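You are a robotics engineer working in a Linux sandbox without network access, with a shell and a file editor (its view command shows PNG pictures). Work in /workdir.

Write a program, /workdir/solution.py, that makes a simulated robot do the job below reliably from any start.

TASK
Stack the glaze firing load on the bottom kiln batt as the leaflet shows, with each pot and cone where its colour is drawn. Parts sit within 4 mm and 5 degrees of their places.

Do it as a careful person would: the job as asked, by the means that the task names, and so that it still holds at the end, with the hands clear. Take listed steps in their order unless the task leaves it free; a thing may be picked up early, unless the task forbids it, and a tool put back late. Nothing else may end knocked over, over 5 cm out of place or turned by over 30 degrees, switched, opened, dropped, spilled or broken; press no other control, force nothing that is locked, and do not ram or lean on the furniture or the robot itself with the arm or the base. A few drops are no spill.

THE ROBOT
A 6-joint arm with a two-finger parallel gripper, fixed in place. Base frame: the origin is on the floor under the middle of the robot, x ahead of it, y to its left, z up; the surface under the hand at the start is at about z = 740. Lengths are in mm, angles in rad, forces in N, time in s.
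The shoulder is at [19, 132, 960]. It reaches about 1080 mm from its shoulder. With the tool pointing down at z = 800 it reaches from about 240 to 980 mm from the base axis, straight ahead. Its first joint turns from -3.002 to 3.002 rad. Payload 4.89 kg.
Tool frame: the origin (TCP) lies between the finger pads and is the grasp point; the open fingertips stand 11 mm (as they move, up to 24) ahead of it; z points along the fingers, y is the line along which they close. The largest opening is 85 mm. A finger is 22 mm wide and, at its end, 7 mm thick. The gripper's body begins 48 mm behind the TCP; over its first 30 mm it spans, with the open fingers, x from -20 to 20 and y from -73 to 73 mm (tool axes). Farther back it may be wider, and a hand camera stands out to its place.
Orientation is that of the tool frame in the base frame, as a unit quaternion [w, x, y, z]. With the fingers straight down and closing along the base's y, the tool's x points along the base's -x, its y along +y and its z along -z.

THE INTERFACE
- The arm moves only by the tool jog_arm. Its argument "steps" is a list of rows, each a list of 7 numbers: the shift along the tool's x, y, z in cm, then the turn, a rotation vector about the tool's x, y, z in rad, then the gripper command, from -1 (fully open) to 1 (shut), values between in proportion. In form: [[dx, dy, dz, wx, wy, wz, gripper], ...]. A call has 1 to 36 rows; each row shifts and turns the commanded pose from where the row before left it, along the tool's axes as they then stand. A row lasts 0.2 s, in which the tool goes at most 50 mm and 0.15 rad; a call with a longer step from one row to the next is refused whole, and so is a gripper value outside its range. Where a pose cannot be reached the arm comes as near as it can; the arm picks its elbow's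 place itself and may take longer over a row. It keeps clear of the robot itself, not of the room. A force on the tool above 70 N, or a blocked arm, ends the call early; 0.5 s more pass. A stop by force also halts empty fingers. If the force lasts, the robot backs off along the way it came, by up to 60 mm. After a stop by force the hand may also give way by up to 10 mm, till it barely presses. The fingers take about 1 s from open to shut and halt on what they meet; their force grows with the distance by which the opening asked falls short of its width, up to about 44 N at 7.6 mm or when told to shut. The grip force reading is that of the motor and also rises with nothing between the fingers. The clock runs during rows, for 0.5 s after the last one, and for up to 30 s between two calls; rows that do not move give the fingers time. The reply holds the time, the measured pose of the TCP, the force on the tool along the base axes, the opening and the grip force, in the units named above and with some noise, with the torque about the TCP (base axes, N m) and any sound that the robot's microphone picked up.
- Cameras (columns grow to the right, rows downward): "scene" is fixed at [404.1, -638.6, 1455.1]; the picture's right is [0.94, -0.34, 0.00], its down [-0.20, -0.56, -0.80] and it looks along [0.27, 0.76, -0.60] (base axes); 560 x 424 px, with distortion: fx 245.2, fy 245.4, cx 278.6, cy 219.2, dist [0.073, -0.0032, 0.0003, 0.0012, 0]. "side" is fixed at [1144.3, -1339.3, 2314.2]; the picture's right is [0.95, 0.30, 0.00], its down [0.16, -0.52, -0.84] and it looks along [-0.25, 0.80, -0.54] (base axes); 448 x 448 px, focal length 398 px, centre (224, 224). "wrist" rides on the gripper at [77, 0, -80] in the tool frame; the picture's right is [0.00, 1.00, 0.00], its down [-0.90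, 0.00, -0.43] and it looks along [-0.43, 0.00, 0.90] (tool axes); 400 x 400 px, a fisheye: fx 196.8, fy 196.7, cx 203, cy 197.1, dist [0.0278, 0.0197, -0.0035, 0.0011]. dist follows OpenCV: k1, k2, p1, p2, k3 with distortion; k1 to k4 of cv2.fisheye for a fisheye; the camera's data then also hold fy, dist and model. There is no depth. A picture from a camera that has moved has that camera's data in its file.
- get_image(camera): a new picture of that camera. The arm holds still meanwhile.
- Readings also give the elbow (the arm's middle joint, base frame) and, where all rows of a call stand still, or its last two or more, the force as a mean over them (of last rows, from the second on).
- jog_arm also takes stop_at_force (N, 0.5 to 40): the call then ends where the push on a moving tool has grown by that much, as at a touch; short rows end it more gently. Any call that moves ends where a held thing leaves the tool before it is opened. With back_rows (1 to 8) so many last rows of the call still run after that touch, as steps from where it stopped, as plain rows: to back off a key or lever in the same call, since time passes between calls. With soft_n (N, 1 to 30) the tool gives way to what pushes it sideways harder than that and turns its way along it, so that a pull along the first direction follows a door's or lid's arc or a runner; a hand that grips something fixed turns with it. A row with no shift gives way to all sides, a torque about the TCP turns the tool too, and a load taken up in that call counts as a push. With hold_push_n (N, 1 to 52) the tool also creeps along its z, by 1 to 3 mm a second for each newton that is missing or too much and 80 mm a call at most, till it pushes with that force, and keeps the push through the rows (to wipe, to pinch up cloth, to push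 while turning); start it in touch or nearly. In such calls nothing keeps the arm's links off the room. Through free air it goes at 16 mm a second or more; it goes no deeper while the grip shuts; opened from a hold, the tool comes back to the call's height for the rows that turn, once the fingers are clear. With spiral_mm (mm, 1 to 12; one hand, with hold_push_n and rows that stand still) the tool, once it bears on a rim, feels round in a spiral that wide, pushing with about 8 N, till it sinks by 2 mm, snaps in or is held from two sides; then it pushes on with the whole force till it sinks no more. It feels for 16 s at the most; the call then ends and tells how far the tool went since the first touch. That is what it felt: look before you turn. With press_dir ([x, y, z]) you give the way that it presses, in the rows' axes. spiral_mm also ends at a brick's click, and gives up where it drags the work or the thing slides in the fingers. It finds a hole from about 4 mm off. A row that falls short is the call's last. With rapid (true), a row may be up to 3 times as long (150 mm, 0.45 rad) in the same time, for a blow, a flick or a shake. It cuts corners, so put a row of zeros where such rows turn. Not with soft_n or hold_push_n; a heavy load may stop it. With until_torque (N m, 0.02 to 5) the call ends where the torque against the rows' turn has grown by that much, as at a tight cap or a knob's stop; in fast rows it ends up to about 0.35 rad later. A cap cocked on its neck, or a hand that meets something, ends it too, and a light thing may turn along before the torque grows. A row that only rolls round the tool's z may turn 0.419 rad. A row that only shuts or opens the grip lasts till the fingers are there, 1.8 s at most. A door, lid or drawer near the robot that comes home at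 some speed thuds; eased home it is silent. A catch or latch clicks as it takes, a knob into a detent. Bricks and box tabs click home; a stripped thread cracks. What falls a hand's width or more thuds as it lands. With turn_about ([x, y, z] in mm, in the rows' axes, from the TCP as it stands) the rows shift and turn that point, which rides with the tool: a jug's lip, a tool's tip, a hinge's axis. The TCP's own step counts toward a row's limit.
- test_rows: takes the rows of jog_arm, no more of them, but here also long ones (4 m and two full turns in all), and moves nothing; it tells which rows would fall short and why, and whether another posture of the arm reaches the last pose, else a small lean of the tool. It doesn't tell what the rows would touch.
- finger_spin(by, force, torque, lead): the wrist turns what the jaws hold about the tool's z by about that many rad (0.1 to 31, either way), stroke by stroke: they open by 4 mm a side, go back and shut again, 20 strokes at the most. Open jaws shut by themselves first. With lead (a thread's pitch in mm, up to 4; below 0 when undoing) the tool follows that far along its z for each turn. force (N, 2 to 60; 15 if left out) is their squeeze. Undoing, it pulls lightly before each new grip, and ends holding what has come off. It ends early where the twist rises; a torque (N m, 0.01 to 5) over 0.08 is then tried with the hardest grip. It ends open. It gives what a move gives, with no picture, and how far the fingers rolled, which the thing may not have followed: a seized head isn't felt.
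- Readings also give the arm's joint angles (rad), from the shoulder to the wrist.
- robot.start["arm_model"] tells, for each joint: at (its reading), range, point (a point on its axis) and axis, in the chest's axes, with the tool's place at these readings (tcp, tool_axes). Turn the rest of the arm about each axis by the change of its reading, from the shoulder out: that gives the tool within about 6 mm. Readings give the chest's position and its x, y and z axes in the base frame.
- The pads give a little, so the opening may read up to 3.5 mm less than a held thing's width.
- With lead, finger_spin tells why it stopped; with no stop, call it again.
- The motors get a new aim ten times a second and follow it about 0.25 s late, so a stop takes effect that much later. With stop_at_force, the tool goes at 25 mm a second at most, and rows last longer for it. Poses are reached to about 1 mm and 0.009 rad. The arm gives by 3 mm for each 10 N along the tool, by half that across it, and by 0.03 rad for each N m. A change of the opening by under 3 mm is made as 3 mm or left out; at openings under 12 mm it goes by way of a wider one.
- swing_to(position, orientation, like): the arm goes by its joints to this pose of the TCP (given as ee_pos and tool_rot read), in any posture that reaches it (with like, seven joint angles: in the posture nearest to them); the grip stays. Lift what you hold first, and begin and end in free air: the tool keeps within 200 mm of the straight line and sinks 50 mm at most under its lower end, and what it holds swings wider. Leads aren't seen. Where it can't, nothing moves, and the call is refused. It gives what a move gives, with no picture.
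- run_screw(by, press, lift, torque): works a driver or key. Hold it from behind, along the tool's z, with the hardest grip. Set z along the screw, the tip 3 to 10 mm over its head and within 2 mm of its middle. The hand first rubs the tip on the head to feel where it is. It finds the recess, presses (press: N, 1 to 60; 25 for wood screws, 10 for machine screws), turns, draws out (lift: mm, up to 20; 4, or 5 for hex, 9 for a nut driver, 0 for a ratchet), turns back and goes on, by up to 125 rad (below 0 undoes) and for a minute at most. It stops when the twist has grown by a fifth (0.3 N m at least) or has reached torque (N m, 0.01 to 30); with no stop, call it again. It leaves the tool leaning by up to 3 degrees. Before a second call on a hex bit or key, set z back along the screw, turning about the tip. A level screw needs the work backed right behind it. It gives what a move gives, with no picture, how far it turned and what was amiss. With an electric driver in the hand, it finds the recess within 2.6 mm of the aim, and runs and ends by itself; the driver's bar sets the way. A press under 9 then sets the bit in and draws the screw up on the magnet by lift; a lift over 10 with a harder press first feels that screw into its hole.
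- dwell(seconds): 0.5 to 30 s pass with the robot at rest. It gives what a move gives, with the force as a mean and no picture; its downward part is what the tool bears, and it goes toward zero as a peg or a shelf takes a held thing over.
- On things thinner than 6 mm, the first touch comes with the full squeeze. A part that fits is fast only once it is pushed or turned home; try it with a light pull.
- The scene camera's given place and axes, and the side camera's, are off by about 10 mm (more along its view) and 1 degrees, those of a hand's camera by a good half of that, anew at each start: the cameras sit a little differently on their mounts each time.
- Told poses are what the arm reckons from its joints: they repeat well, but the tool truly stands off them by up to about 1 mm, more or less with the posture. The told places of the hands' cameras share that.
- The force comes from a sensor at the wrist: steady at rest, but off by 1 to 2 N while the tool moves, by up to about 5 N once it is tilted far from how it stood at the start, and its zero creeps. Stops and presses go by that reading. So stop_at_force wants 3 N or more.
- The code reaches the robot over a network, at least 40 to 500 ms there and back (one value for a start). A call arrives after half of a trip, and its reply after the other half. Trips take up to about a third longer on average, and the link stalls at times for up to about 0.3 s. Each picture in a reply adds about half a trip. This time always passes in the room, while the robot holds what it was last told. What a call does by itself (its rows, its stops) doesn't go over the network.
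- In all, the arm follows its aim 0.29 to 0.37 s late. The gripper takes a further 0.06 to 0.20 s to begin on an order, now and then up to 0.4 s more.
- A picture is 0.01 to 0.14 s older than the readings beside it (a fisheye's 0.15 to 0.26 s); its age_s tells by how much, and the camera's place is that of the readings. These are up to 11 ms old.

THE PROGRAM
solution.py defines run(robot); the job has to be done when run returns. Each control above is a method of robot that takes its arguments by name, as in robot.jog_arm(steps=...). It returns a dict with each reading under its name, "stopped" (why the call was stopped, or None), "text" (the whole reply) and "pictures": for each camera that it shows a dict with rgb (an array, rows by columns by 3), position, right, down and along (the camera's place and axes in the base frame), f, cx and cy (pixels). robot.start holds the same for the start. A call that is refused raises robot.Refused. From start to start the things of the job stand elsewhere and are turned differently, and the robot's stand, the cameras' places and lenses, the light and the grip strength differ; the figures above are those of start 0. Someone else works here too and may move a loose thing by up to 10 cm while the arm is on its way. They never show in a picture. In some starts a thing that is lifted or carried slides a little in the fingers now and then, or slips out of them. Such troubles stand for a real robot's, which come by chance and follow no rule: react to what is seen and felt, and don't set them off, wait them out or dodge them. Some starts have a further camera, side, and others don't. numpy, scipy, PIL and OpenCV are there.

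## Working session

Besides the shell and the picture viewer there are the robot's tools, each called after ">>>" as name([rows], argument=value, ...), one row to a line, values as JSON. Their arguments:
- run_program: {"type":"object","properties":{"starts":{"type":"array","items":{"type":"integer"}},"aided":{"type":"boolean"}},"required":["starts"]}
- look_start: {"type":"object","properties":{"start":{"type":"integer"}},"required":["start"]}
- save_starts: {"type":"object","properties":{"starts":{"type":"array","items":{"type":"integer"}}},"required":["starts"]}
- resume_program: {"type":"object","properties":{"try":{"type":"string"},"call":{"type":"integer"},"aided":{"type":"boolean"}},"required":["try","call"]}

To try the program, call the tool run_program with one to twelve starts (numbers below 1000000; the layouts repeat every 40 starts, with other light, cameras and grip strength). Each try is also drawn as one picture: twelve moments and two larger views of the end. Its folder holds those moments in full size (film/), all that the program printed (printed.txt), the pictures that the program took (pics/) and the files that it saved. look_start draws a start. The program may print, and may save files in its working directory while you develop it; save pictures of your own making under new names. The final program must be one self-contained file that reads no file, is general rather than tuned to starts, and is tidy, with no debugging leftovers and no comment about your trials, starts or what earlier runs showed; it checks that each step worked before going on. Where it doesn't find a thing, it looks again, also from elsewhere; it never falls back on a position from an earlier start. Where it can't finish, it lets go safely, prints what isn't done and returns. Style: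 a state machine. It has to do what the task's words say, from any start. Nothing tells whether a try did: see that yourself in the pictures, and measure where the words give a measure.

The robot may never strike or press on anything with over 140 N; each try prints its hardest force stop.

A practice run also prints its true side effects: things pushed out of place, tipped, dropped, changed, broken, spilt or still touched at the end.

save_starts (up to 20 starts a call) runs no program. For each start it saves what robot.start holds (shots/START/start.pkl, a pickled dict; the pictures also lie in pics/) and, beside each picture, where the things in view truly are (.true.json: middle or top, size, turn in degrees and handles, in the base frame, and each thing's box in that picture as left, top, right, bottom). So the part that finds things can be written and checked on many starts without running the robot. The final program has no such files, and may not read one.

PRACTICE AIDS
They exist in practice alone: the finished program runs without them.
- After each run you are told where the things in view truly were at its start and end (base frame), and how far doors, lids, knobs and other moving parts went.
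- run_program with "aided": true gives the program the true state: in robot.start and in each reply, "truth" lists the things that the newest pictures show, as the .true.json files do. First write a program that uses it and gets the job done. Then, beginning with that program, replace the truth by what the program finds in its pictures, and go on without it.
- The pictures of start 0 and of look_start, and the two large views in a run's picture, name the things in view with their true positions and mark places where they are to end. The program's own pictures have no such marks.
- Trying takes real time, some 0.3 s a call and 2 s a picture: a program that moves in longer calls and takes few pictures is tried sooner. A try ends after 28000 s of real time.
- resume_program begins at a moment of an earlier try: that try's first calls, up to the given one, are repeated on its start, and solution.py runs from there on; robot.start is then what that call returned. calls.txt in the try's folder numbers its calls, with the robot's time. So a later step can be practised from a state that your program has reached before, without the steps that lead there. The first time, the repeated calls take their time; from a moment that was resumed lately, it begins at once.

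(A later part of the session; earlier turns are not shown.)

```bash
cd /workdir; cat > base.py <<'E'
import numpy as np, cv2, pickle, time
from scipy.spatial.transform import Rotation as Rot

def quat_R(q):
    return Rot.from_quat([q[1], q[2], q[3], q[0]]).as_matrix()
def R_quat(R):
    x, y, z, w = Rot.from_matrix(R).as_quat()
    return [float(w), float(x), float(y), float(z)]
def Rz(a):
    c, s = np.cos(a), np.sin(a)
    return np.array([[c, -s, 0], [s, c, 0], [0, 0, 1.]])
def Ry(a):
    c, s = np.cos(a), np.sin(a)
    return np.array([[c, 0, s], [0, 1, 0], [-s, 0, c]])
DOWN = np.diag([-1., 1, -1])
def tool(yaw, pitch=0.):
    # pitch>0: fingers lean to point forward (away from the camera side)
    return Rz(yaw) @ Ry(-pitch) @ DOWN
CAM = np.array([77., 0, -80])

class Arm:
    def __init__(s, robot):
        s.r = robot; s.last = robot.start
        s.p = np.array(robot.start['ee_pos'], float); s.R = quat_R(robot.start['tool_rot']); s.g = -1.
        s.log = []
    def rows(s, p, R, step=45., turn=0.14, g=None):
        g = s.g if g is None else g
        rv = Rot.from_matrix(s.R.T @ R).as_rotvec()
        n = max(1, int(np.ceil(max(np.linalg.norm(p - s.p) / step, np.linalg.norm(rv) / turn))))
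        out = []; Rc = s.R; d = (p - s.p) / n; dR = Rot.from_rotvec(rv / n).as_matrix()
        for i in range(n):
            out.append([*map(float, Rc.T @ d / 10), *map(float, rv / n), g]); Rc = Rc @ dR
        return out
    def move(s, p, R=None, step=45., g=None, **kw):
        p = np.array(p, float); R = s.R if R is None else R
        rows = s.rows(p, R, step, g=g)
        if g is not None: s.g = g
        for i in range(0, len(rows), 36):
            t=time.time()
            s.last = s.r.jog_arm(steps=rows[i:i + 36], **kw)
        s.p, s.R = p, R
        print('move', p.round(1), '->', s.last['ee_pos'], s.last['stopped'], list(s.last.get('pictures', {})), s.last['joint angles'], s.last['clock'])
        return s.last
    def swing(s, p, R, **kw):
        s.last = s.r.swing_to(position=[float(x) for x in p], orientation=R_quat(R), **kw)
        s.p, s.R = np.array(p, float), R
        print('swing', s.last['text'])
    def shot(s, cam='wrist'):
        r = s.r.get_image(camera=cam)
        s.log.append(r)
        pickle.dump(s.log, open('log.pkl', 'wb'))
        return r
E
cat base.py > solution.py; cat >> solution.py <<'E'
def run(robot):
    a = Arm(robot)
    r=a.move([a.p[0], a.p[1], 1150])
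    print(r['text']); print(r.keys())
    a.move([700, 100, 1150])
    r=a.shot(); print(r['text'])
    a.move([700, 60, 1100], tool(np.pi/2))
    a.move([700, 30, 1100], tool(np.pi*0.96))
    a.shot()
    a.move([680, 30, 950], tool(np.pi*0.96,0.6))
    a.shot()
    a.move([610, 30, 930], tool(np.pi*0.96,0.6))
    a.shot()
    a.move([700, 30, 1100], tool(np.pi*0.96,0.))
    a.move([700, 30, 1100], tool(np.pi*0.5,0.))
    a.move([780, 30, 950], tool(0,-0.3))
    a.shot()
    a.move([800, -220, 950], tool(0,-0.3))
    a.shot()
    a.move([800, 330, 950], tool(0,-0.3))
    a.shot()
E
```

```text
(no output)
```

>>> run_program(starts=[0], aided=true)

```text
start 0: the program ran to its end; ended at 27 s after 18 calls; force stops 0; side effects: none; picture: runs/004_start0/film.png
truly, at the start (base frame, mm): bottom kiln batt middle [774.0, 35.0, 750.0], turned 95.0 degrees; kiln prop middle [588.0, -344.0, 776.0], turned 131.0 degrees; round setter middle [905.0, -318.0, 754.0], turned 90.0 degrees; kiln prop middle [636.0, -174.0, 785.0], turned 84.0 degrees; round setter middle [729.0, -231.0, 754.0], turned 17.0 degrees; kiln prop middle [610.0, 29.0, 776.0], turned -146.0 degrees; round setter middle [942.0, -91.0, 751.0], turned 81.0 degrees; blue thumb pot middle [859.0, -171.0, 771.0], turned -7.0 degrees; yellow thumb pot middle [745.0, -331.0, 771.0], turned -10.0 degrees; teal thumb pot middle [824.0, -318.0, 771.0], turned 90.0 degrees; pink thumb pot middle [876.0, -239.0, 771.0], turned -81.0 degrees; green thumb pot middle [728.0, -123.0, 771.0], turned -92.0 degrees; perforated shelf middle [709.0, 337.0, 773.0], turned 89.0 degrees; cone holder middle [919.0, 353.0, 757.0], turned 55.0 degrees; red firing cone middle [827.0, 395.0,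 779.0], turned 89.0 degrees; white firing cone middle [825.0, 275.0, 779.0], turned 89.0 degrees
truly, at the end (base frame, mm): bottom kiln batt middle [774.0, 35.0, 750.0], turned 95.0 degrees; kiln prop middle [588.0, -344.0, 776.0], turned 131.0 degrees; round setter middle [905.0, -318.0, 754.0], turned 90.0 degrees; kiln prop middle [636.0, -174.0, 785.0], turned 84.0 degrees; round setter middle [729.0, -231.0, 754.0], turned 17.0 degrees; kiln prop middle [610.0, 29.0, 776.0], turned -146.0 degrees; round setter middle [942.0, -91.0, 751.0], turned 81.0 degrees; blue thumb pot middle [859.0, -171.0, 771.0], turned -7.0 degrees; yellow thumb pot middle [745.0, -331.0, 771.0], turned -10.0 degrees; teal thumb pot middle [824.0, -318.0, 771.0], turned 90.0 degrees; pink thumb pot middle [876.0, -239.0, 771.0], turned -81.0 degrees; green thumb pot middle [728.0, -123.0, 771.0], turned -92.0 degrees; perforated shelf middle [709.0, 337.0, 773.0], turned 89.0 degrees; cone holder middle [919.0, 353.0, 757.0], turned 55.0 degrees; red firing cone middle [827.0, 395.0, 779.0], turned 89.0 degrees; white firing cone middle [825.0, 275.0, 779.0], turned 89.0 degrees
move [ 387.7  241.1 1150. ] -> [387.5, 241.0, 1150.5] None [] [0.298, -0.257, 0.0, 1.773, 1.518, 1.571, 0.3] 1.4
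clock: 1.4
ee_pos: [387.5, 241.0, 1150.5]
tool_rot: [0.001, 0.0, 1.0, 0.0]
ft_force: [-0.1, 0.1, 0.0]
torque: [-0.02, 0.0, -0.01]
width: 85.1
finger_force: 0.1
joint angles: [0.298, -0.257, 0.0, 1.773, 1.518, 1.571, 0.3]
elbow: [-45.1, -25.0, 1370.9]
joints allow a turn about the tool's z of: [2.618, -3.316]
chest position: [-0.1, 0.1, 960.0]
chest axes: [[1.0, 0.0, 0.0], [0.0, 1.0, 0.0], [0.0, 0.0, 1.0]]
dict_keys(['stopped', 'text', 'clock', 'ee_pos', 'tool_rot', 'ft_force', 'torque', 'width', 'finger_force', 'joint angles', 'elbow', "joints allow a turn about the tool's z of", 'chest position', 'chest axes', 'truth', 'pictures'])
move [ 700.  100. 1150.] -> [699.6, 100.2, 1149.5] None [] [-0.052, 0.344, 0.0, 1.147, 1.487, 1.571, -0.052] 3.8
taken
move [ 700.   60. 1100.] -> [699.5, 60.3, 1100.2] None [] [-0.117, 0.328, 0.0, 1.295, 1.623, 1.569, -1.689] 7.1
move [ 700.   30. 1100.] -> [699.7, 33.5, 1099.4] None [] [-0.159, 0.325, 0.0, 1.3, 1.621, 1.569, -3.063] 10.1
move [680.  30. 950.] -> [680.5, 36.7, 949.1] None [] [-0.171, 0.705, 0.0, 1.068, 1.173, 1.539, -3.063] 12.2
move [610.  30. 930.] -> [656.9, 39.8, 942.9] None [] [-0.173, 0.648, 0.0, 1.182, 1.229, 1.539, -3.063] 13.3
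move [ 700.   30. 1100.] -> [747.2, 32.4, 1113.4] None [] [-0.141, 0.449, 0.0, 1.091, 1.538, 1.592, -3.026] 15.4
move [ 700.   30. 1100.] -> [747.0, 32.4, 1113.1] None [] [-0.14, 0.45, 0.0, 1.091, 1.536, 1.595, -1.58] 18.4
move [780.  30. 950.] -> [826.0, 19.7, 962.9] None [] [-0.141, 0.927, 0.0, 0.623, 1.248, 1.599, -0.007] 21.6
move [ 800. -220.  950.] -> [813.4, -231.5, 967.8] None [] [-0.435, 1.019, 0.0, 0.438, 1.176, 1.679, -0.29] 23.8
move [800. 330. 950.] -> [859.9, 135.7, 959.7] None [] [-0.003, 1.237, 0.0, 0.019, 0.962, 1.555, 0.124] 26.6
```

```bash
cd /workdir; ls -R runs/004_start0; cat runs/004_start0/calls.txt | cut -c1-250; python3 - <<'E'
import cv2,glob,numpy as np
fs=sorted(glob.glob('/workdir/runs/004_start0/pics/*wrist.png'))
print(fs)
ims=[cv2.resize(cv2.imread(f),None,fx=2,fy=2,interpolation=cv2.INTER_CUBIC) for f in fs]
cv2.imwrite('/workdir/v/a.png',np.vstack([np.hstack(ims[1:3]),np.hstack(ims[3:5])]))
cv2.imwrite('/workdir/v/b.png',np.vstack([np.hstack(ims[-4:-2]),np.hstack(ims[-2:])]))
E
```

```text
runs/004_start0:
calls.txt
film
film.png
log.pkl
pics
printed.txt
solution.py

runs/004_start0/film:
00_0s.png
01_0s.png
02_7s.png
03_7s.png
04_12s.png
05_12s.png
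06_18s.png
07_18s.png
08_24s.png
09_24s.png
10_27s.png
11_27s.png

runs/004_start0/pics:
000_scene.json
000_scene.png
000_side.json
000_side.png
000_wrist.json
000_wrist.png
003_wrist.json
003_wrist.png
007_wrist.json
007_wrist.png
010_wrist.json
010_wrist.png
012_wrist.json
012_wrist.png
017_wrist.json
017_wrist.png
020_wrist.json
020_wrist.png
022_wrist.json
022_wrist.png
1 1.4 s jog_arm
2 3.8 s jog_arm
3 3.9 s get_image
4 7.1 s jog_arm
5 10.1 s jog_arm
6 10.2 s get_image
7 12.2 s jog_arm
8 12.3 s get_image
9 13.3 s jog_arm
10 13.4 s get_image
11 15.4 s jog_arm
12 18.4 s jog_arm
13 21.6 s jog_arm
14 21.6 s get_image
15 23.8 s jog_arm
16 23.9 s get_image
17 26.6 s jog_arm
18 26.7 s get_image
['/workdir/runs/004_start0/pics/000_wrist.png', '/workdir/runs/004_start0/pics/003_wrist.png', '/workdir/runs/004_start0/pics/007_wrist.png', '/workdir/runs/004_start0/pics/010_wrist.png', '/workdir/runs/004_start0/pics/012_wrist.png', '/workdir/runs/004_start0/pics/017_wrist.png', '/workdir/runs/004_start0/pics/020_wrist.png', '/workdir/runs/004_start0/pics/022_wrist.png']
```

View /workdir/v/a.png

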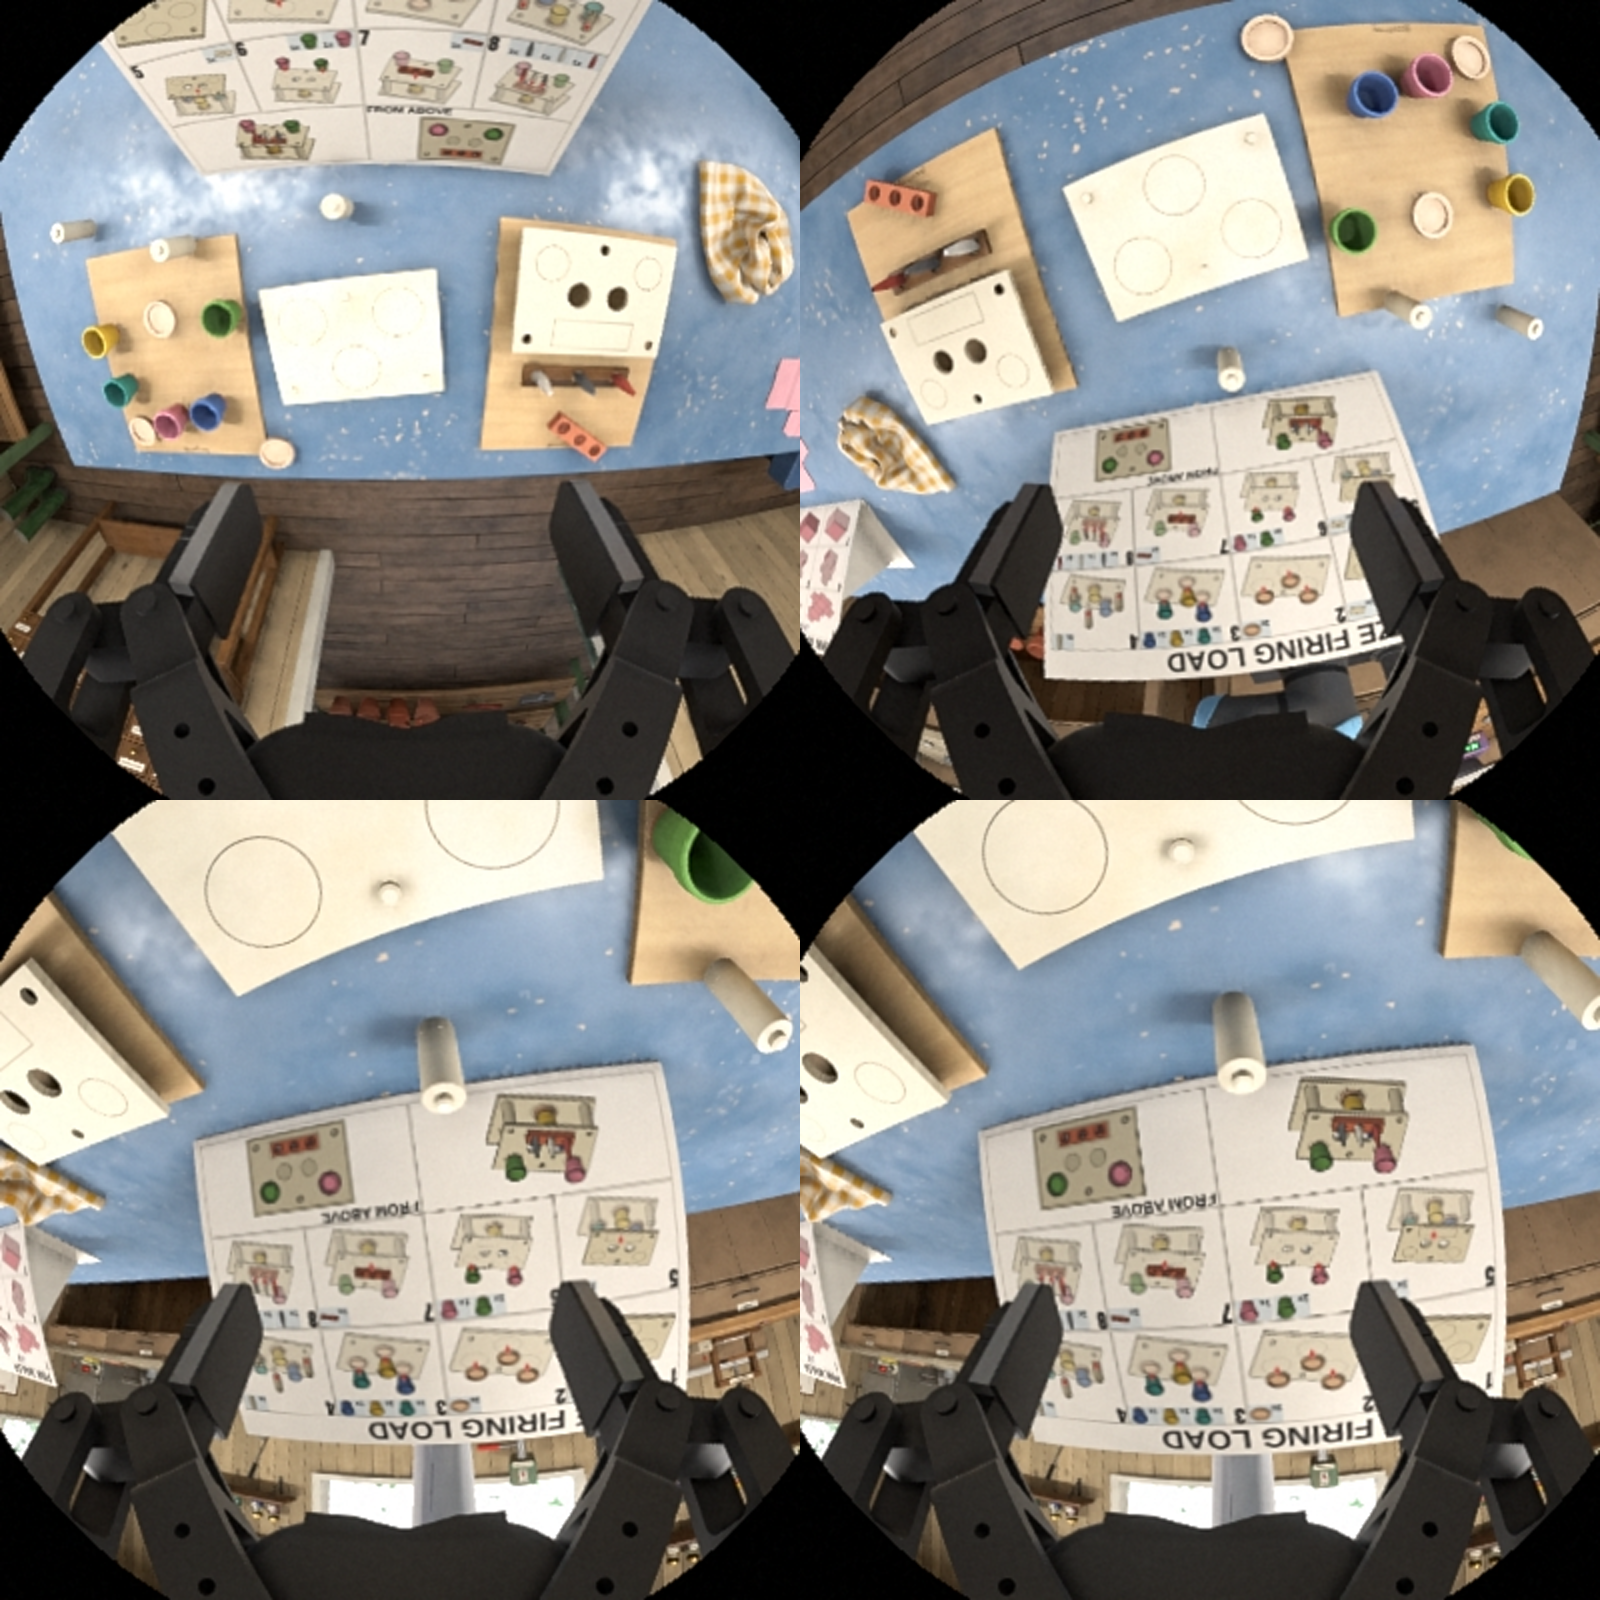

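View /workdir/v/b.png

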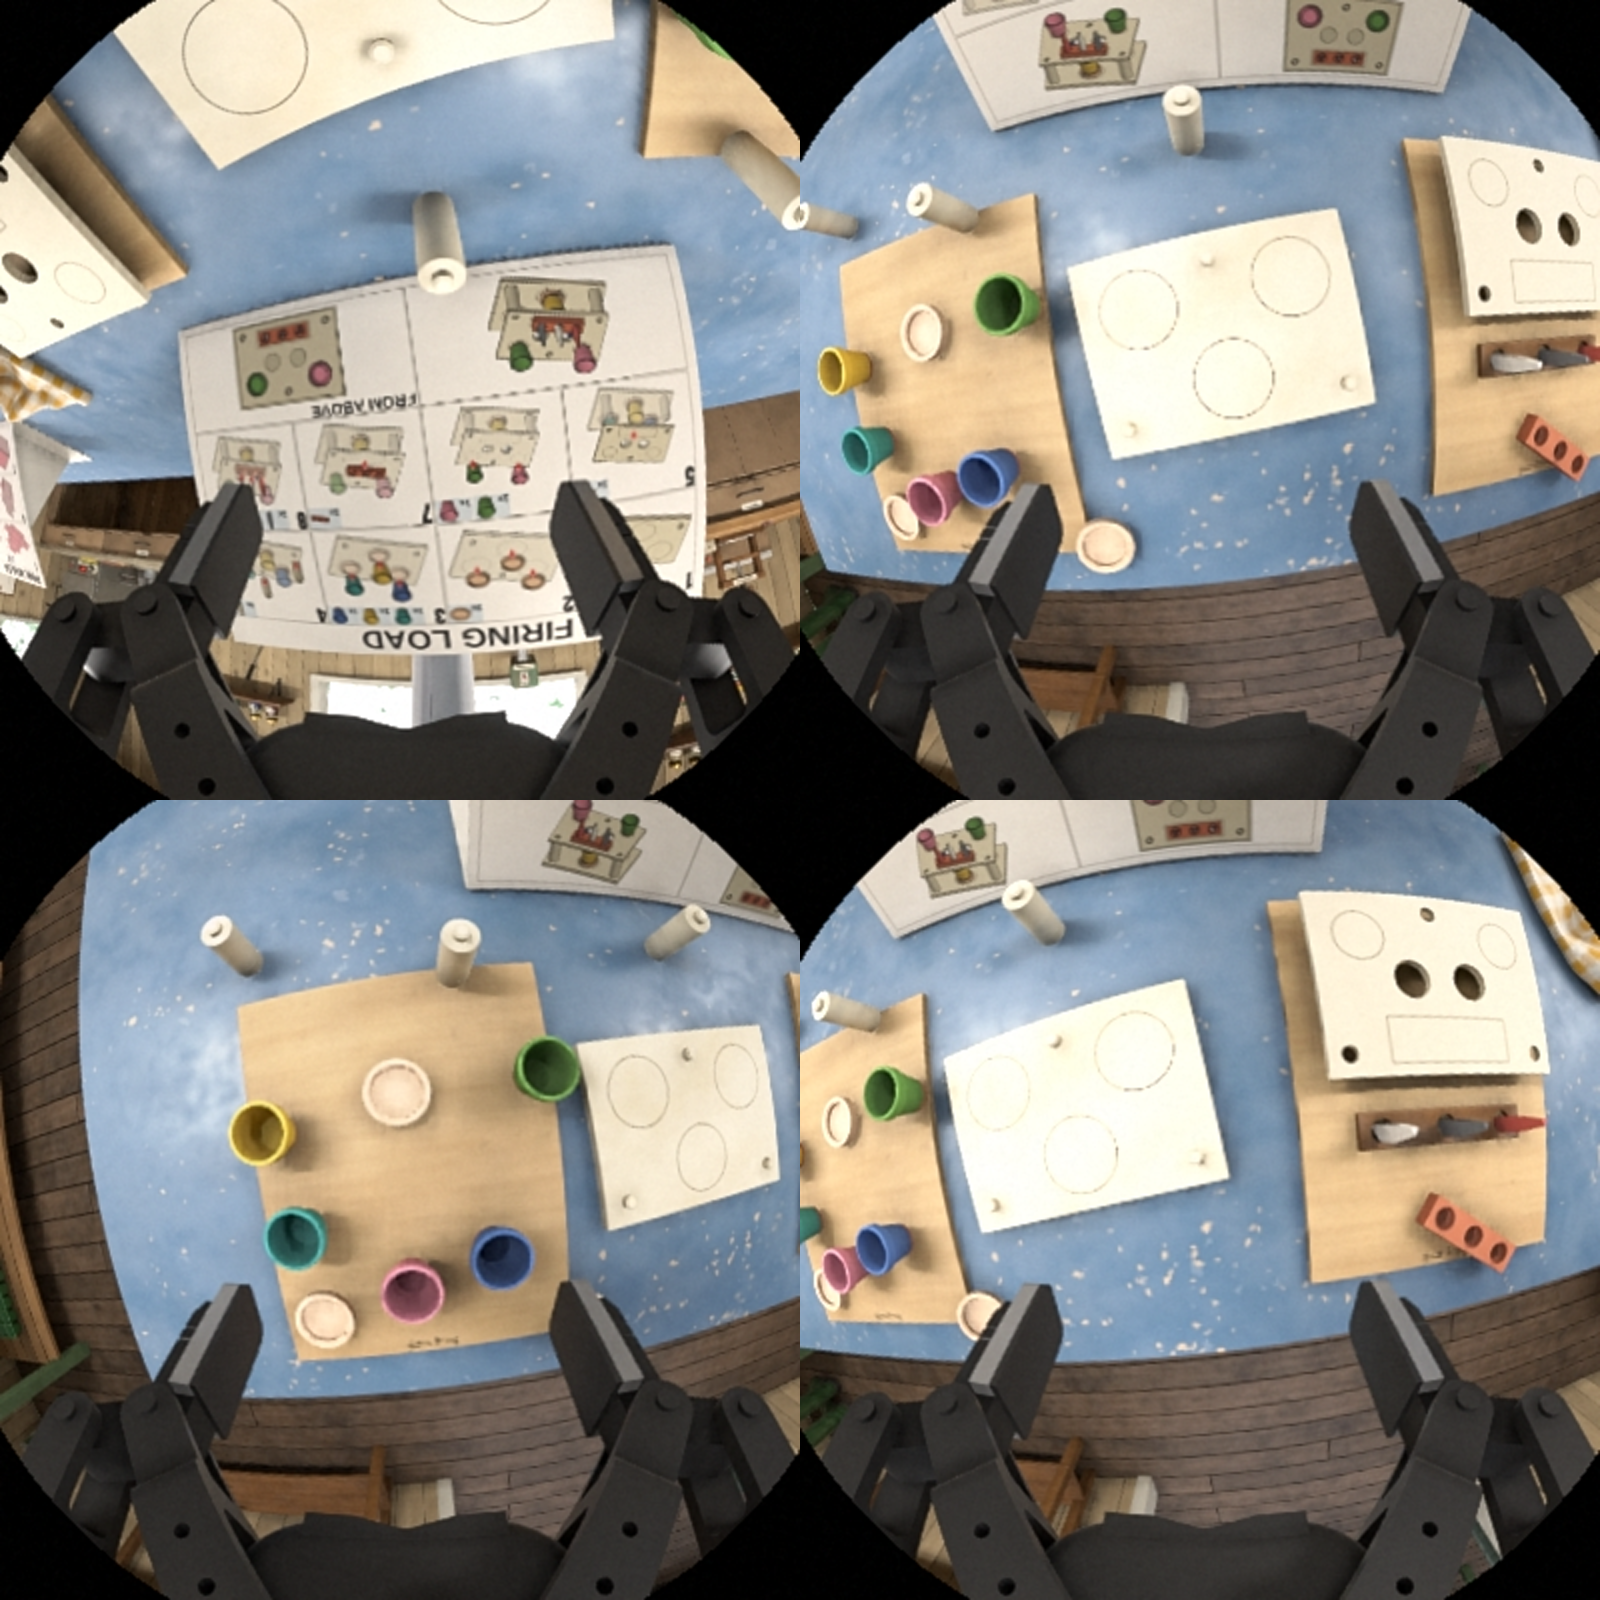

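View /workdir/runs/004_start0/film.png

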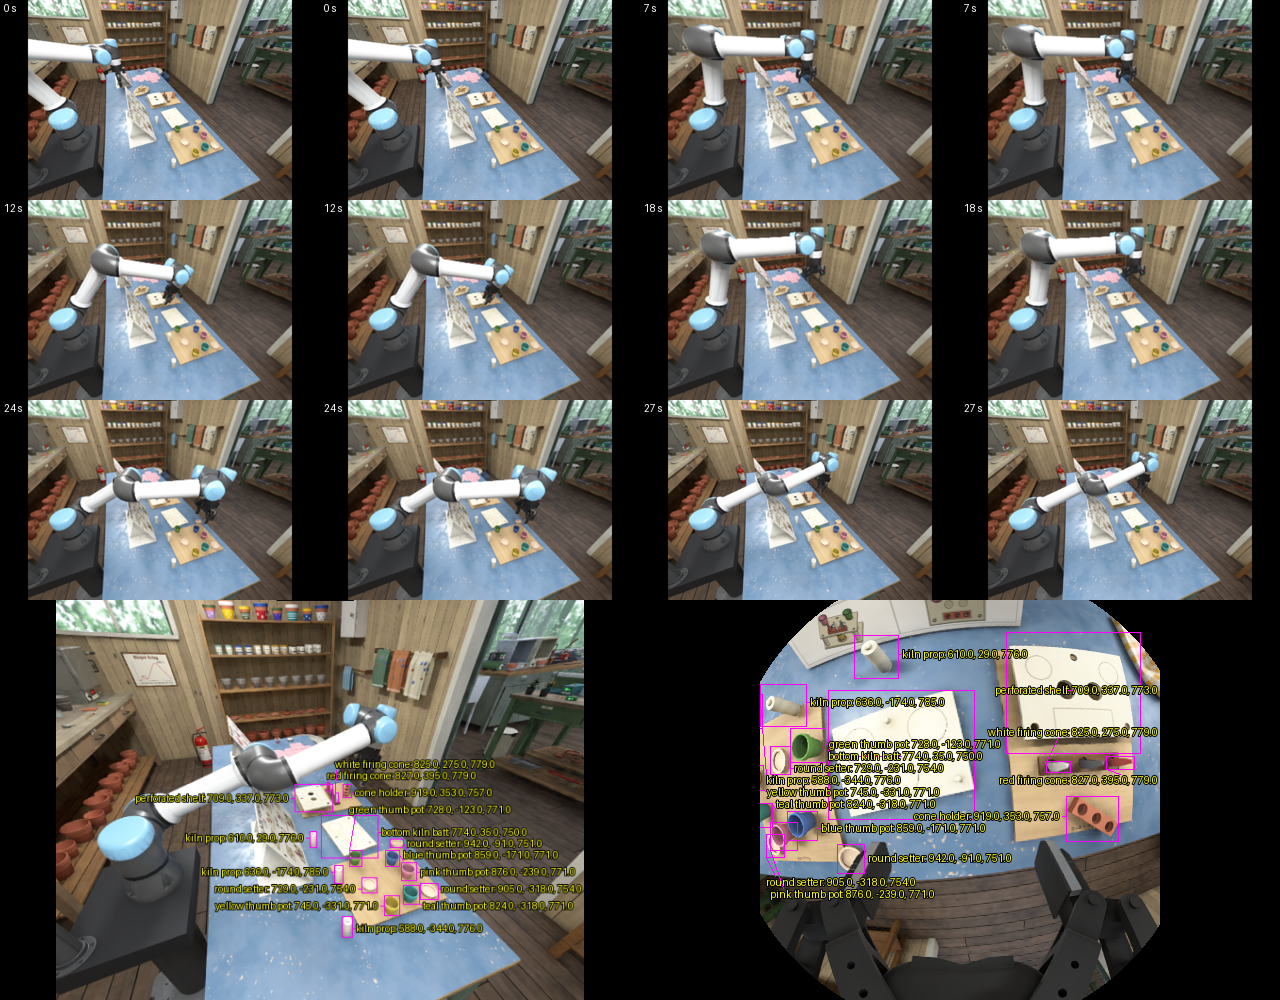

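```bash
cd /workdir; cat > cam.py <<'E'
import numpy as np, cv2, pickle
def camR(p): return np.column_stack([p['right'],p['down'],p['along']])
def project(p,X):
    X=np.asarray(X,float); c=(X-p['position'])@camR(p)
    if p.get('model')=='fisheye':
        r=np.hypot(c[...,0],c[...,1])+1e-9; th=np.arctan2(r,c[...,2]); k=p['dist']; t2=th*th
        d=th*(1+t2*(k[0]+t2*(k[1]+t2*(k[2]+t2*k[3]))))/r
        return np.stack([p['f']*d*c[...,0]+p['cx'],p['fy']*d*c[...,1]+p['cy']],-1)
    x=c[...,0]/c[...,2]; y=c[...,1]/c[...,2]
    k=p.get('dist',np.zeros(5)); r2=x*x+y*y; s=1+r2*(k[0]+r2*(k[1]+r2*k[4]))
    xd=x*s+2*k[2]*x*y+k[3]*(r2+2*x*x); yd=y*s+k[2]*(r2+2*y*y)+2*k[3]*x*y
    return np.stack([p['f']*xd+p['cx'],p.get('fy',p['f'])*yd+p['cy']],-1)
def ray(p,uv):
    uv=np.asarray(uv,float); x=(uv[...,0]-p['cx'])/p['f']; y=(uv[...,1]-p['cy'])/p['fy']
    d=np.hypot(x,y)+1e-9; th=d.copy(); k=p['dist']
    for i in range(12):
        t2=th*th; th=d/(1+t2*(k[0]+t2*(k[1]+t2*(k[2]+t2*k[3]))))
    c=np.stack([np.sin(th)*x/d,np.sin(th)*y/d,np.cos(th)],-1)
    return c@camR(p).T
def onz(p,uv,z):
    r=ray(p,uv); return p['position']+r*((z-p['position'][2])/r[...,2])[...,None]
def tri(obs):
    A=np.zeros((3,3));b=np.zeros(3)
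    for p,uv in obs:
        r=ray(p,uv);M=np.eye(3)-np.outer(r,r);A+=M;b+=M@p['position']
    return np.linalg.solve(A,b)
def rect(p,o,u,v,w,h,s):
    gx,gy=np.meshgrid(np.arange(int(w*s))/s,np.arange(int(h*s))/s)
    uv=project(p,np.asarray(o)+gx[...,None]*u+gy[...,None]*v).astype(np.float32)
    return cv2.remap(p['rgb'],uv[...,0],uv[...,1],cv2.INTER_CUBIC)
E
python3 - <<'E'
from cam import *
L=pickle.load(open('runs/004_start0/log.pkl','rb'))
P=[l['pictures']['wrist'] for l in L]
print(L[0].keys(), L[0]['text'])
for p in P: print(p['position'],p['along'])
print(onz(P[0],[[203/2,173/2],[551/2,175/2]],742))
print('top',tri([(P[1],[(1045-800)/2,678/2]),(P[3],[(1040-800)/2,(1450-800)/2])]))
print('bl',tri([(P[0],[203/2,173/2]),(P[1],[(1378-800)/2,371/2]),(P[3],[(1473-800)/2,(1046-800)/2])]))
print('br',tri([(P[0],[551/2,175/2]),(P[1],[(1056-800)/2,432/2]),(P[3],[(978-800)/2,(1132-800)/2])]))
E
```

```text
dict_keys(['stopped', 'text', 'taken', 'truth', 'pictures']) taken
[ 623.1   99.9 1228.8] [ 4.313e-01  6.000e-04 -9.021e-01]
[ 774.9   14.7 1178.5] [-0.4181  0.1033 -0.9025]
[786.1   9.6 971. ] [-0.8387  0.207  -0.5037]
[762.4  12.8 964.9] [-0.8385  0.2069 -0.504 ]
[ 777.3   27.7 1061.2] [ 0.1407 -0.0415 -0.9892]
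[ 764.6 -223.8 1066.5] [ 0.1427 -0.0372 -0.989 ]
[ 810.7  143.2 1057.7] [ 0.1468 -0.0386 -0.9884]
[[ 548.15142393 -154.53034827  742.        ]
 [ 561.11387885  275.95580321  742.        ]]
top [ 427.85460985  265.03335576 1017.89500077]
bl [ 547.8564394  -158.95156457  733.36539779]
br [564.76767913 277.16824008 743.26842081]
```

```bash
cd /workdir; cat > base.py <<'E'
import numpy as np, cv2, pickle, time
from scipy.spatial.transform import Rotation as Rot

def quat_R(q):
    return Rot.from_quat([q[1], q[2], q[3], q[0]]).as_matrix()
def R_quat(R):
    x, y, z, w = Rot.from_matrix(R).as_quat()
    return [float(w), float(x), float(y), float(z)]
def Rz(a):
    c, s = np.cos(a), np.sin(a)
    return np.array([[c, -s, 0], [s, c, 0], [0, 0, 1.]])
def Ry(a):
    c, s = np.cos(a), np.sin(a)
    return np.array([[c, 0, s], [0, 1, 0], [-s, 0, c]])
def Rx(a):
    c, s = np.cos(a), np.sin(a)
    return np.array([[1, 0, 0], [0, c, -s], [0, s, c]])
DOWN = np.diag([-1., 1, -1])
def tool(yaw, pitch=0.):
    return Rz(yaw) @ Ry(-pitch) @ DOWN
CAM = np.array([77., 0, -80])
LOOK = np.array([-0.4328, 0, 0.9015])
def aim(target, dist, R):
    return np.asarray(target, float) - R @ LOOK * dist - R @ CAM

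class Arm:
    def __init__(s, robot):
        s.r = robot; s.g = -1.; s.log = []; s.take(robot.start)
    def take(s, r):
        s.last = r; s.p = np.array(r['ee_pos'], float); s.R = quat_R(r['tool_rot'])
    def rows(s, p, R, step=45., turn=0.14, g=None):
        g = s.g if g is None else g
        rv = Rot.from_matrix(s.R.T @ R).as_rotvec()
        n = max(1, int(np.ceil(max(np.linalg.norm(p - s.p) / step, np.linalg.norm(rv) / turn))))
        out = []; Rc = s.R; d = (p - s.p) / n; dR = Rot.from_rotvec(rv / n).as_matrix()
        for i in range(n):
            out.append([*map(float, Rc.T @ d / 10), *map(float, rv / n), g]); Rc = Rc @ dR
        return out
    def move(s, p, R=None, step=45., g=None, **kw):
        p = np.array(p, float); R = s.R if R is None else R
        rows = s.rows(p, R, step, g=g)
        if g is not None: s.g = g
        for i in range(0, len(rows), 36):
            s.take(s.r.jog_arm(steps=rows[i:i + 36], **kw))
        print('move', p.round(1), '->', s.last['ee_pos'], s.last['stopped'], s.last['joint angles'], s.last['ft_force'], s.last['width'], s.last['clock'])
        return s.last
    def grip(s, g, n=3):
        s.g = g
        s.take(s.r.jog_arm(steps=[[0,0,0,0,0,0,g]]*n)); print('grip', g, s.last['width'], s.last['finger_force'], s.last['ee_pos'], s.last['ft_force'])
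    def shot(s, cam='wrist'):
        r = s.r.get_image(camera=cam)
        r['state'] = {k: v for k, v in s.last.items() if k != 'pictures'}
        s.log.append(r)
        pickle.dump(s.log, open('log.pkl', 'wb'))
        return r
E
cat base.py > solution.py; cat >> solution.py <<'E'
def run(robot):
    a = Arm(robot)
    a.move([a.p[0], a.p[1], 1150])
    a.move([700, 100, 1150])
    a.move([700, 60, 1100], tool(np.pi/2))
    BL=np.array([548,-157,742.]); u=np.array([15,434,0.]); u/=np.linalg.norm(u); up=np.array([-135,5,276.]); up/=np.linalg.norm(up)
    R=tool(np.radians(150),0.35)
    a.move([700, 60, 1100], R)
    for (x,y) in [(60,225),(160,225),(270,225),(370,225),(370,140),(270,140),(160,140),(60,140)]:
        a.move(aim(BL+u*x+up*y,175,R),R); a.shot()
    R=tool(np.radians(150),0.2)
    for (x,y) in [(110,70),(320,70)]:
        a.move(aim(BL+u*x+up*y,190,R)+[0,0,15],R); a.shot()
    a.move([700, 100, 1050], tool(np.pi/2))
    a.move([700, 100, 1050], tool(0))
    R=tool(0,0)
    for t,d in [((827,335,780),190),((919,353,757),170),((709,337,777),200),((774,35,750),190),((729,-231,755),160),((636,-174,800),170)]:
        p=aim(t,d,R); a.move([p[0],p[1],950],R); a.move(p,R); a.shot(); a.move([p[0],p[1],950],R)
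E
```

```text
(no output)
```

>>> run_program(starts=[0])

```text
start 0: the program ran to its end; ended at 60 s after 50 calls; force stops 0; side effects: none; picture: runs/005_start0/film.png
truly, at the start (base frame, mm): bottom kiln batt middle [774.0, 35.0, 750.0], turned 95.0 degrees; kiln prop middle [588.0, -344.0, 776.0], turned 131.0 degrees; round setter middle [905.0, -318.0, 754.0], turned 90.0 degrees; kiln prop middle [636.0, -174.0, 785.0], turned 84.0 degrees; round setter middle [729.0, -231.0, 754.0], turned 17.0 degrees; kiln prop middle [610.0, 29.0, 776.0], turned -146.0 degrees; round setter middle [942.0, -91.0, 751.0], turned 81.0 degrees; blue thumb pot middle [859.0, -171.0, 771.0], turned -7.0 degrees; yellow thumb pot middle [745.0, -331.0, 771.0], turned -10.0 degrees; teal thumb pot middle [824.0, -318.0, 771.0], turned 90.0 degrees; pink thumb pot middle [876.0, -239.0, 771.0], turned -81.0 degrees; green thumb pot middle [728.0, -123.0, 771.0], turned -92.0 degrees; perforated shelf middle [709.0, 337.0, 773.0], turned 89.0 degrees; cone holder middle [919.0, 353.0, 757.0], turned 55.0 degrees; red firing cone middle [827.0, 395.0, 779.0], turned 89.0 degrees; white firing cone middle [825.0, 275.0, 779.0], turned 89.0 degrees
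truly, at the end (base frame, mm): bottom kiln batt middle [774.0, 35.0, 750.0], turned 95.0 degrees; kiln prop middle [588.0, -344.0, 776.0], turned 131.0 degrees; round setter middle [905.0, -318.0, 754.0], turned 90.0 degrees; kiln prop middle [636.0, -174.0, 785.0], turned 84.0 degrees; round setter middle [729.0, -231.0, 754.0], turned 17.0 degrees; kiln prop middle [610.0, 29.0, 776.0], turned -146.0 degrees; round setter middle [942.0, -91.0, 751.0], turned 81.0 degrees; blue thumb pot middle [859.0, -171.0, 771.0], turned -7.0 degrees; yellow thumb pot middle [745.0, -331.0, 771.0], turned -10.0 degrees; teal thumb pot middle [824.0, -318.0, 771.0], turned 90.0 degrees; pink thumb pot middle [876.0, -239.0, 771.0], turned -81.0 degrees; green thumb pot middle [728.0, -123.0, 771.0], turned -92.0 degrees; perforated shelf middle [709.0, 337.0, 773.0], turned 89.0 degrees; cone holder middle [919.0, 353.0, 757.0], turned 55.0 degrees; red firing cone middle [827.0, 395.0, 779.0], turned 89.0 degrees; white firing cone middle [825.0, 275.0, 779.0], turned 89.0 degrees
5.1 30.9
move [821.8 335.  950. ] -> [821.8, 335.2, 950.8] None [0.251, 0.892, 0.0, 0.764, 1.656, 1.569, 0.253] [-0.3, 0.2, 0.3] 85.1 33.1
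move [821.8 335.  871.3] -> [822.1, 334.3, 870.8] None [0.251, 0.935, 0.0, 0.89, 1.826, 1.569, 0.251] [-0.2, -0.3, 0.8] 85.1 34.3
move [821.8 335.  950. ] -> [821.6, 336.1, 950.3] None [0.253, 0.894, 0.0, 0.766, 1.66, 1.569, 0.255] [0.1, -0.2, -0.1] 85.1 35.6
move [922.4 353.  950. ] -> [884.5, 345.9, 951.1] None [0.246, 1.264, 0.0, 0.038, 1.307, 1.569, 0.248] [-0.6, -0.4, 0.1] 85.1 36.9
move [922.4 353.  830.3] -> [887.6, 346.5, 952.4] stopped in row 3: the arm was blocked (upper arm on something outside); the commanded pose is now the measured one [0.246, 1.271, 0.0, 0.026, 1.312, 1.567, 0.246] [0.1, -0.7, -0.2] 85.1 38.8
move [922.4 353.  950. ] -> [887.8, 346.6, 954.8] None [0.246, 1.269, 0.0, 0.023, 1.312, 1.567, 0.246] [-0.3, -0.3, 0.1] 85.1 40.0
move [699.4 337.  950. ] -> [700.0, 336.9, 947.5] None [0.298, 0.597, 0.0, 1.292, 1.887, 1.571, 0.3] [-0.2, 0.4, 0.7] 85.1 41.9
move [699.4 337.  877.3] -> [699.5, 337.0, 877.2] None [0.298, 0.661, 0.0, 1.374, 2.032, 1.571, 0.3] [-0.1, 0.0, 0.3] 85.1 43.1
move [699.4 337.  950. ] -> [699.0, 337.0, 950.0] None [0.298, 0.592, 0.0, 1.295, 1.887, 1.571, 0.293] [-0.1, 0.3, -0.2] 85.1 44.5
move [768.8  35.  950. ] -> [768.0, 34.4, 950.3] None [-0.143, 0.56, 0.0, 1.344, 1.902, 1.567, -0.14] [-0.1, 0.2, 0.6] 85.1 46.6
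move [768.8  35.  841.3] -> [769.1, 34.8, 841.1] None [-0.141, 0.675, 0.0, 1.457, 2.131, 1.569, -0.138] [-0.7, -0.5, 0.3] 85.1 48.0
move [768.8  35.  950. ] -> [768.3, 35.6, 949.8] None [-0.136, 0.559, 0.0, 1.347, 1.913, 1.58, -0.143] [-0.8, -0.1, -0.1] 85.1 49.6
move [ 736.8 -231.   950. ] -> [737.2, -230.0, 948.8] None [-0.517, 0.576, 0.0, 1.321, 1.895, 1.567, -0.517] [-0.3, 0.4, 0.5] 85.1 52.5
move [ 736.8 -231.   819.2] -> [736.2, -230.9, 819.1] None [-0.518, 0.712, 0.0, 1.454, 2.166, 1.567, -0.518] [-0.1, 0.2, 0.9] 85.1 54.8
move [ 736.8 -231.   950. ] -> [737.2, -231.3, 950.5] None [-0.515, 0.574, 0.0, 1.321, 1.899, 1.576, -0.515] [-0.4, 0.4, 0.2] 85.1 56.4
move [ 639.4 -174.   950. ] -> [639.7, -173.9, 950.3] None [-0.517, 0.326, 0.0, 1.693, 2.023, 1.567, -0.517] [-0.1, -0.2, 0.3] 85.1 57.8
move [ 639.4 -174.   873.3] -> [639.1, -173.8, 873.5] None [-0.513, 0.422, 0.0, 1.782, 2.203, 1.576, -0.513] [-0.2, -0.2, 0.7] 85.1 58.9
move [ 639.4 -174.   950. ] -> [639.2, -174.1, 949.2] None [-0.517, 0.328, 0.0, 1.693, 2.021, 1.567, -0.517] [-0.5, 0.2, 0.0] 85.1 60.3
```

```bash
cd /workdir; head -14 runs/005_start0/printed.txt; python3 - <<'E'
from cam import *
L=pickle.load(open('runs/005_start0/log.pkl','rb'))
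P=[l['pictures']['wrist'] for l in L]
BL=np.array([548,-157,742.]); u=np.array([15,434,0.]); u/=np.linalg.norm(u); up=np.array([-135,5,276.]); up/=np.linalg.norm(up)
C=[(60,225),(160,225),(270,225),(370,225),(370,140),(270,140),(160,140),(60,140),(110,70),(320,70)]
ims=[]
for p,(x,y) in zip(P,C):
    ims.append(rect(p,BL+u*(x-65)+up*(y+55),u,-up,130,110,4)[:,:,::-1])
cv2.imwrite('v/a.png',np.vstack([np.hstack(ims[:4]),np.hstack(ims[4:8][::-1]),np.hstack(ims[8:10]+ims[8:10])]))
cv2.imwrite('v/b.png',np.vstack([np.hstack([cv2.resize(p['rgb'][:,:,::-1],None,fx=1.6,fy=1.6,interpolation=cv2.INTER_CUBIC) for p in P[k:k+3]]) for k in (10,13)]))
E
```

```text
move [ 387.7  241.1 1150. ] -> [387.5, 241.0, 1150.5] None [0.298, -0.257, 0.0, 1.773, 1.518, 1.571, 0.3] [-0.1, 0.1, 0.0] 85.1 1.4
move [ 700.  100. 1150.] -> [700.6, 100.0, 1148.9] None [-0.052, 0.346, 0.0, 1.145, 1.489, 1.571, -0.052] [0.0, -0.2, 0.4] 85.1 3.8
move [ 700.   60. 1100.] -> [699.6, 60.2, 1099.6] None [-0.117, 0.325, 0.0, 1.302, 1.634, 1.569, -1.688] [-0.1, -0.2, 0.8] 85.1 7.0
move [ 700.   60. 1100.] -> [699.7, 60.5, 1100.5] None [-0.162, 0.529, 0.0, 0.955, 1.152, 1.45, -2.798] [0.0, -0.5, -0.2] 85.1 9.4
move [ 473.3 -106.1 1017.6] -> [522.6, -70.0, 1035.6] None [-0.452, 0.126, 0.0, 1.663, 1.438, 1.55, -3.065] [0.5, 0.1, -0.1] 85.1 11.4
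move [ 476.7   -6.2 1017.6] -> [477.2, -5.6, 1017.1] None [-0.368, 0.005, 0.0, 1.841, 1.499, 1.525, -2.993] [0.4, -0.8, 0.0] 85.1 12.8
move [ 480.5  103.8 1017.6] -> [480.8, 103.8, 1018.0] None [-0.147, 0.012, 0.0, 1.836, 1.527, 1.447, -2.786] [0.0, -0.9, -0.3] 85.1 14.3
move [ 484.   203.7 1017.6] -> [484.0, 204.0, 1018.3] None [0.056, 0.077, 0.0, 1.775, 1.553, 1.381, -2.59] [-0.3, -0.6, -0.2] 85.1 15.8
move [521.3 202.3 941.2] -> [521.7, 201.9, 940.8] None [0.047, 0.229, 0.0, 1.81, 1.735, 1.381, -2.599] [-0.2, -0.6, 0.3] 85.1 17.2
move [517.9 102.4 941.2] -> [517.5, 102.9, 941.5] None [-0.141, 0.166, 0.0, 1.878, 1.724, 1.436, -2.78] [0.2, 0.3, 0.1] 85.1 18.7
move [514.1  -7.6 941.2] -> [514.1, -8.0, 941.4] None [-0.349, 0.161, 0.0, 1.878, 1.691, 1.513, -2.974] [0.3, -0.2, 0.3] 85.1 20.3
move [ 510.6 -107.5  941.2] -> [513.3, -62.5, 941.1] None [-0.445, 0.176, 0.0, 1.859, 1.686, 1.55, -3.063] [0.1, 0.3, 0.4] 85.1 21.6
move [541.2 -57.6 908.3] -> [541.0, -56.8, 909.1] None [-0.41, 0.195, 0.0, 1.944, 1.943, 1.546, -3.028] [-0.3, -0.6, 0.5] 85.1 22.9
move [548.4 152.3 908.3] -> [549.7, 152.5, 907.2] None [-0.01, 0.241, 0.0, 1.897, 1.962, 1.475, -2.634] [0.0, -0.6, -0.1] 85.1 25.2
```

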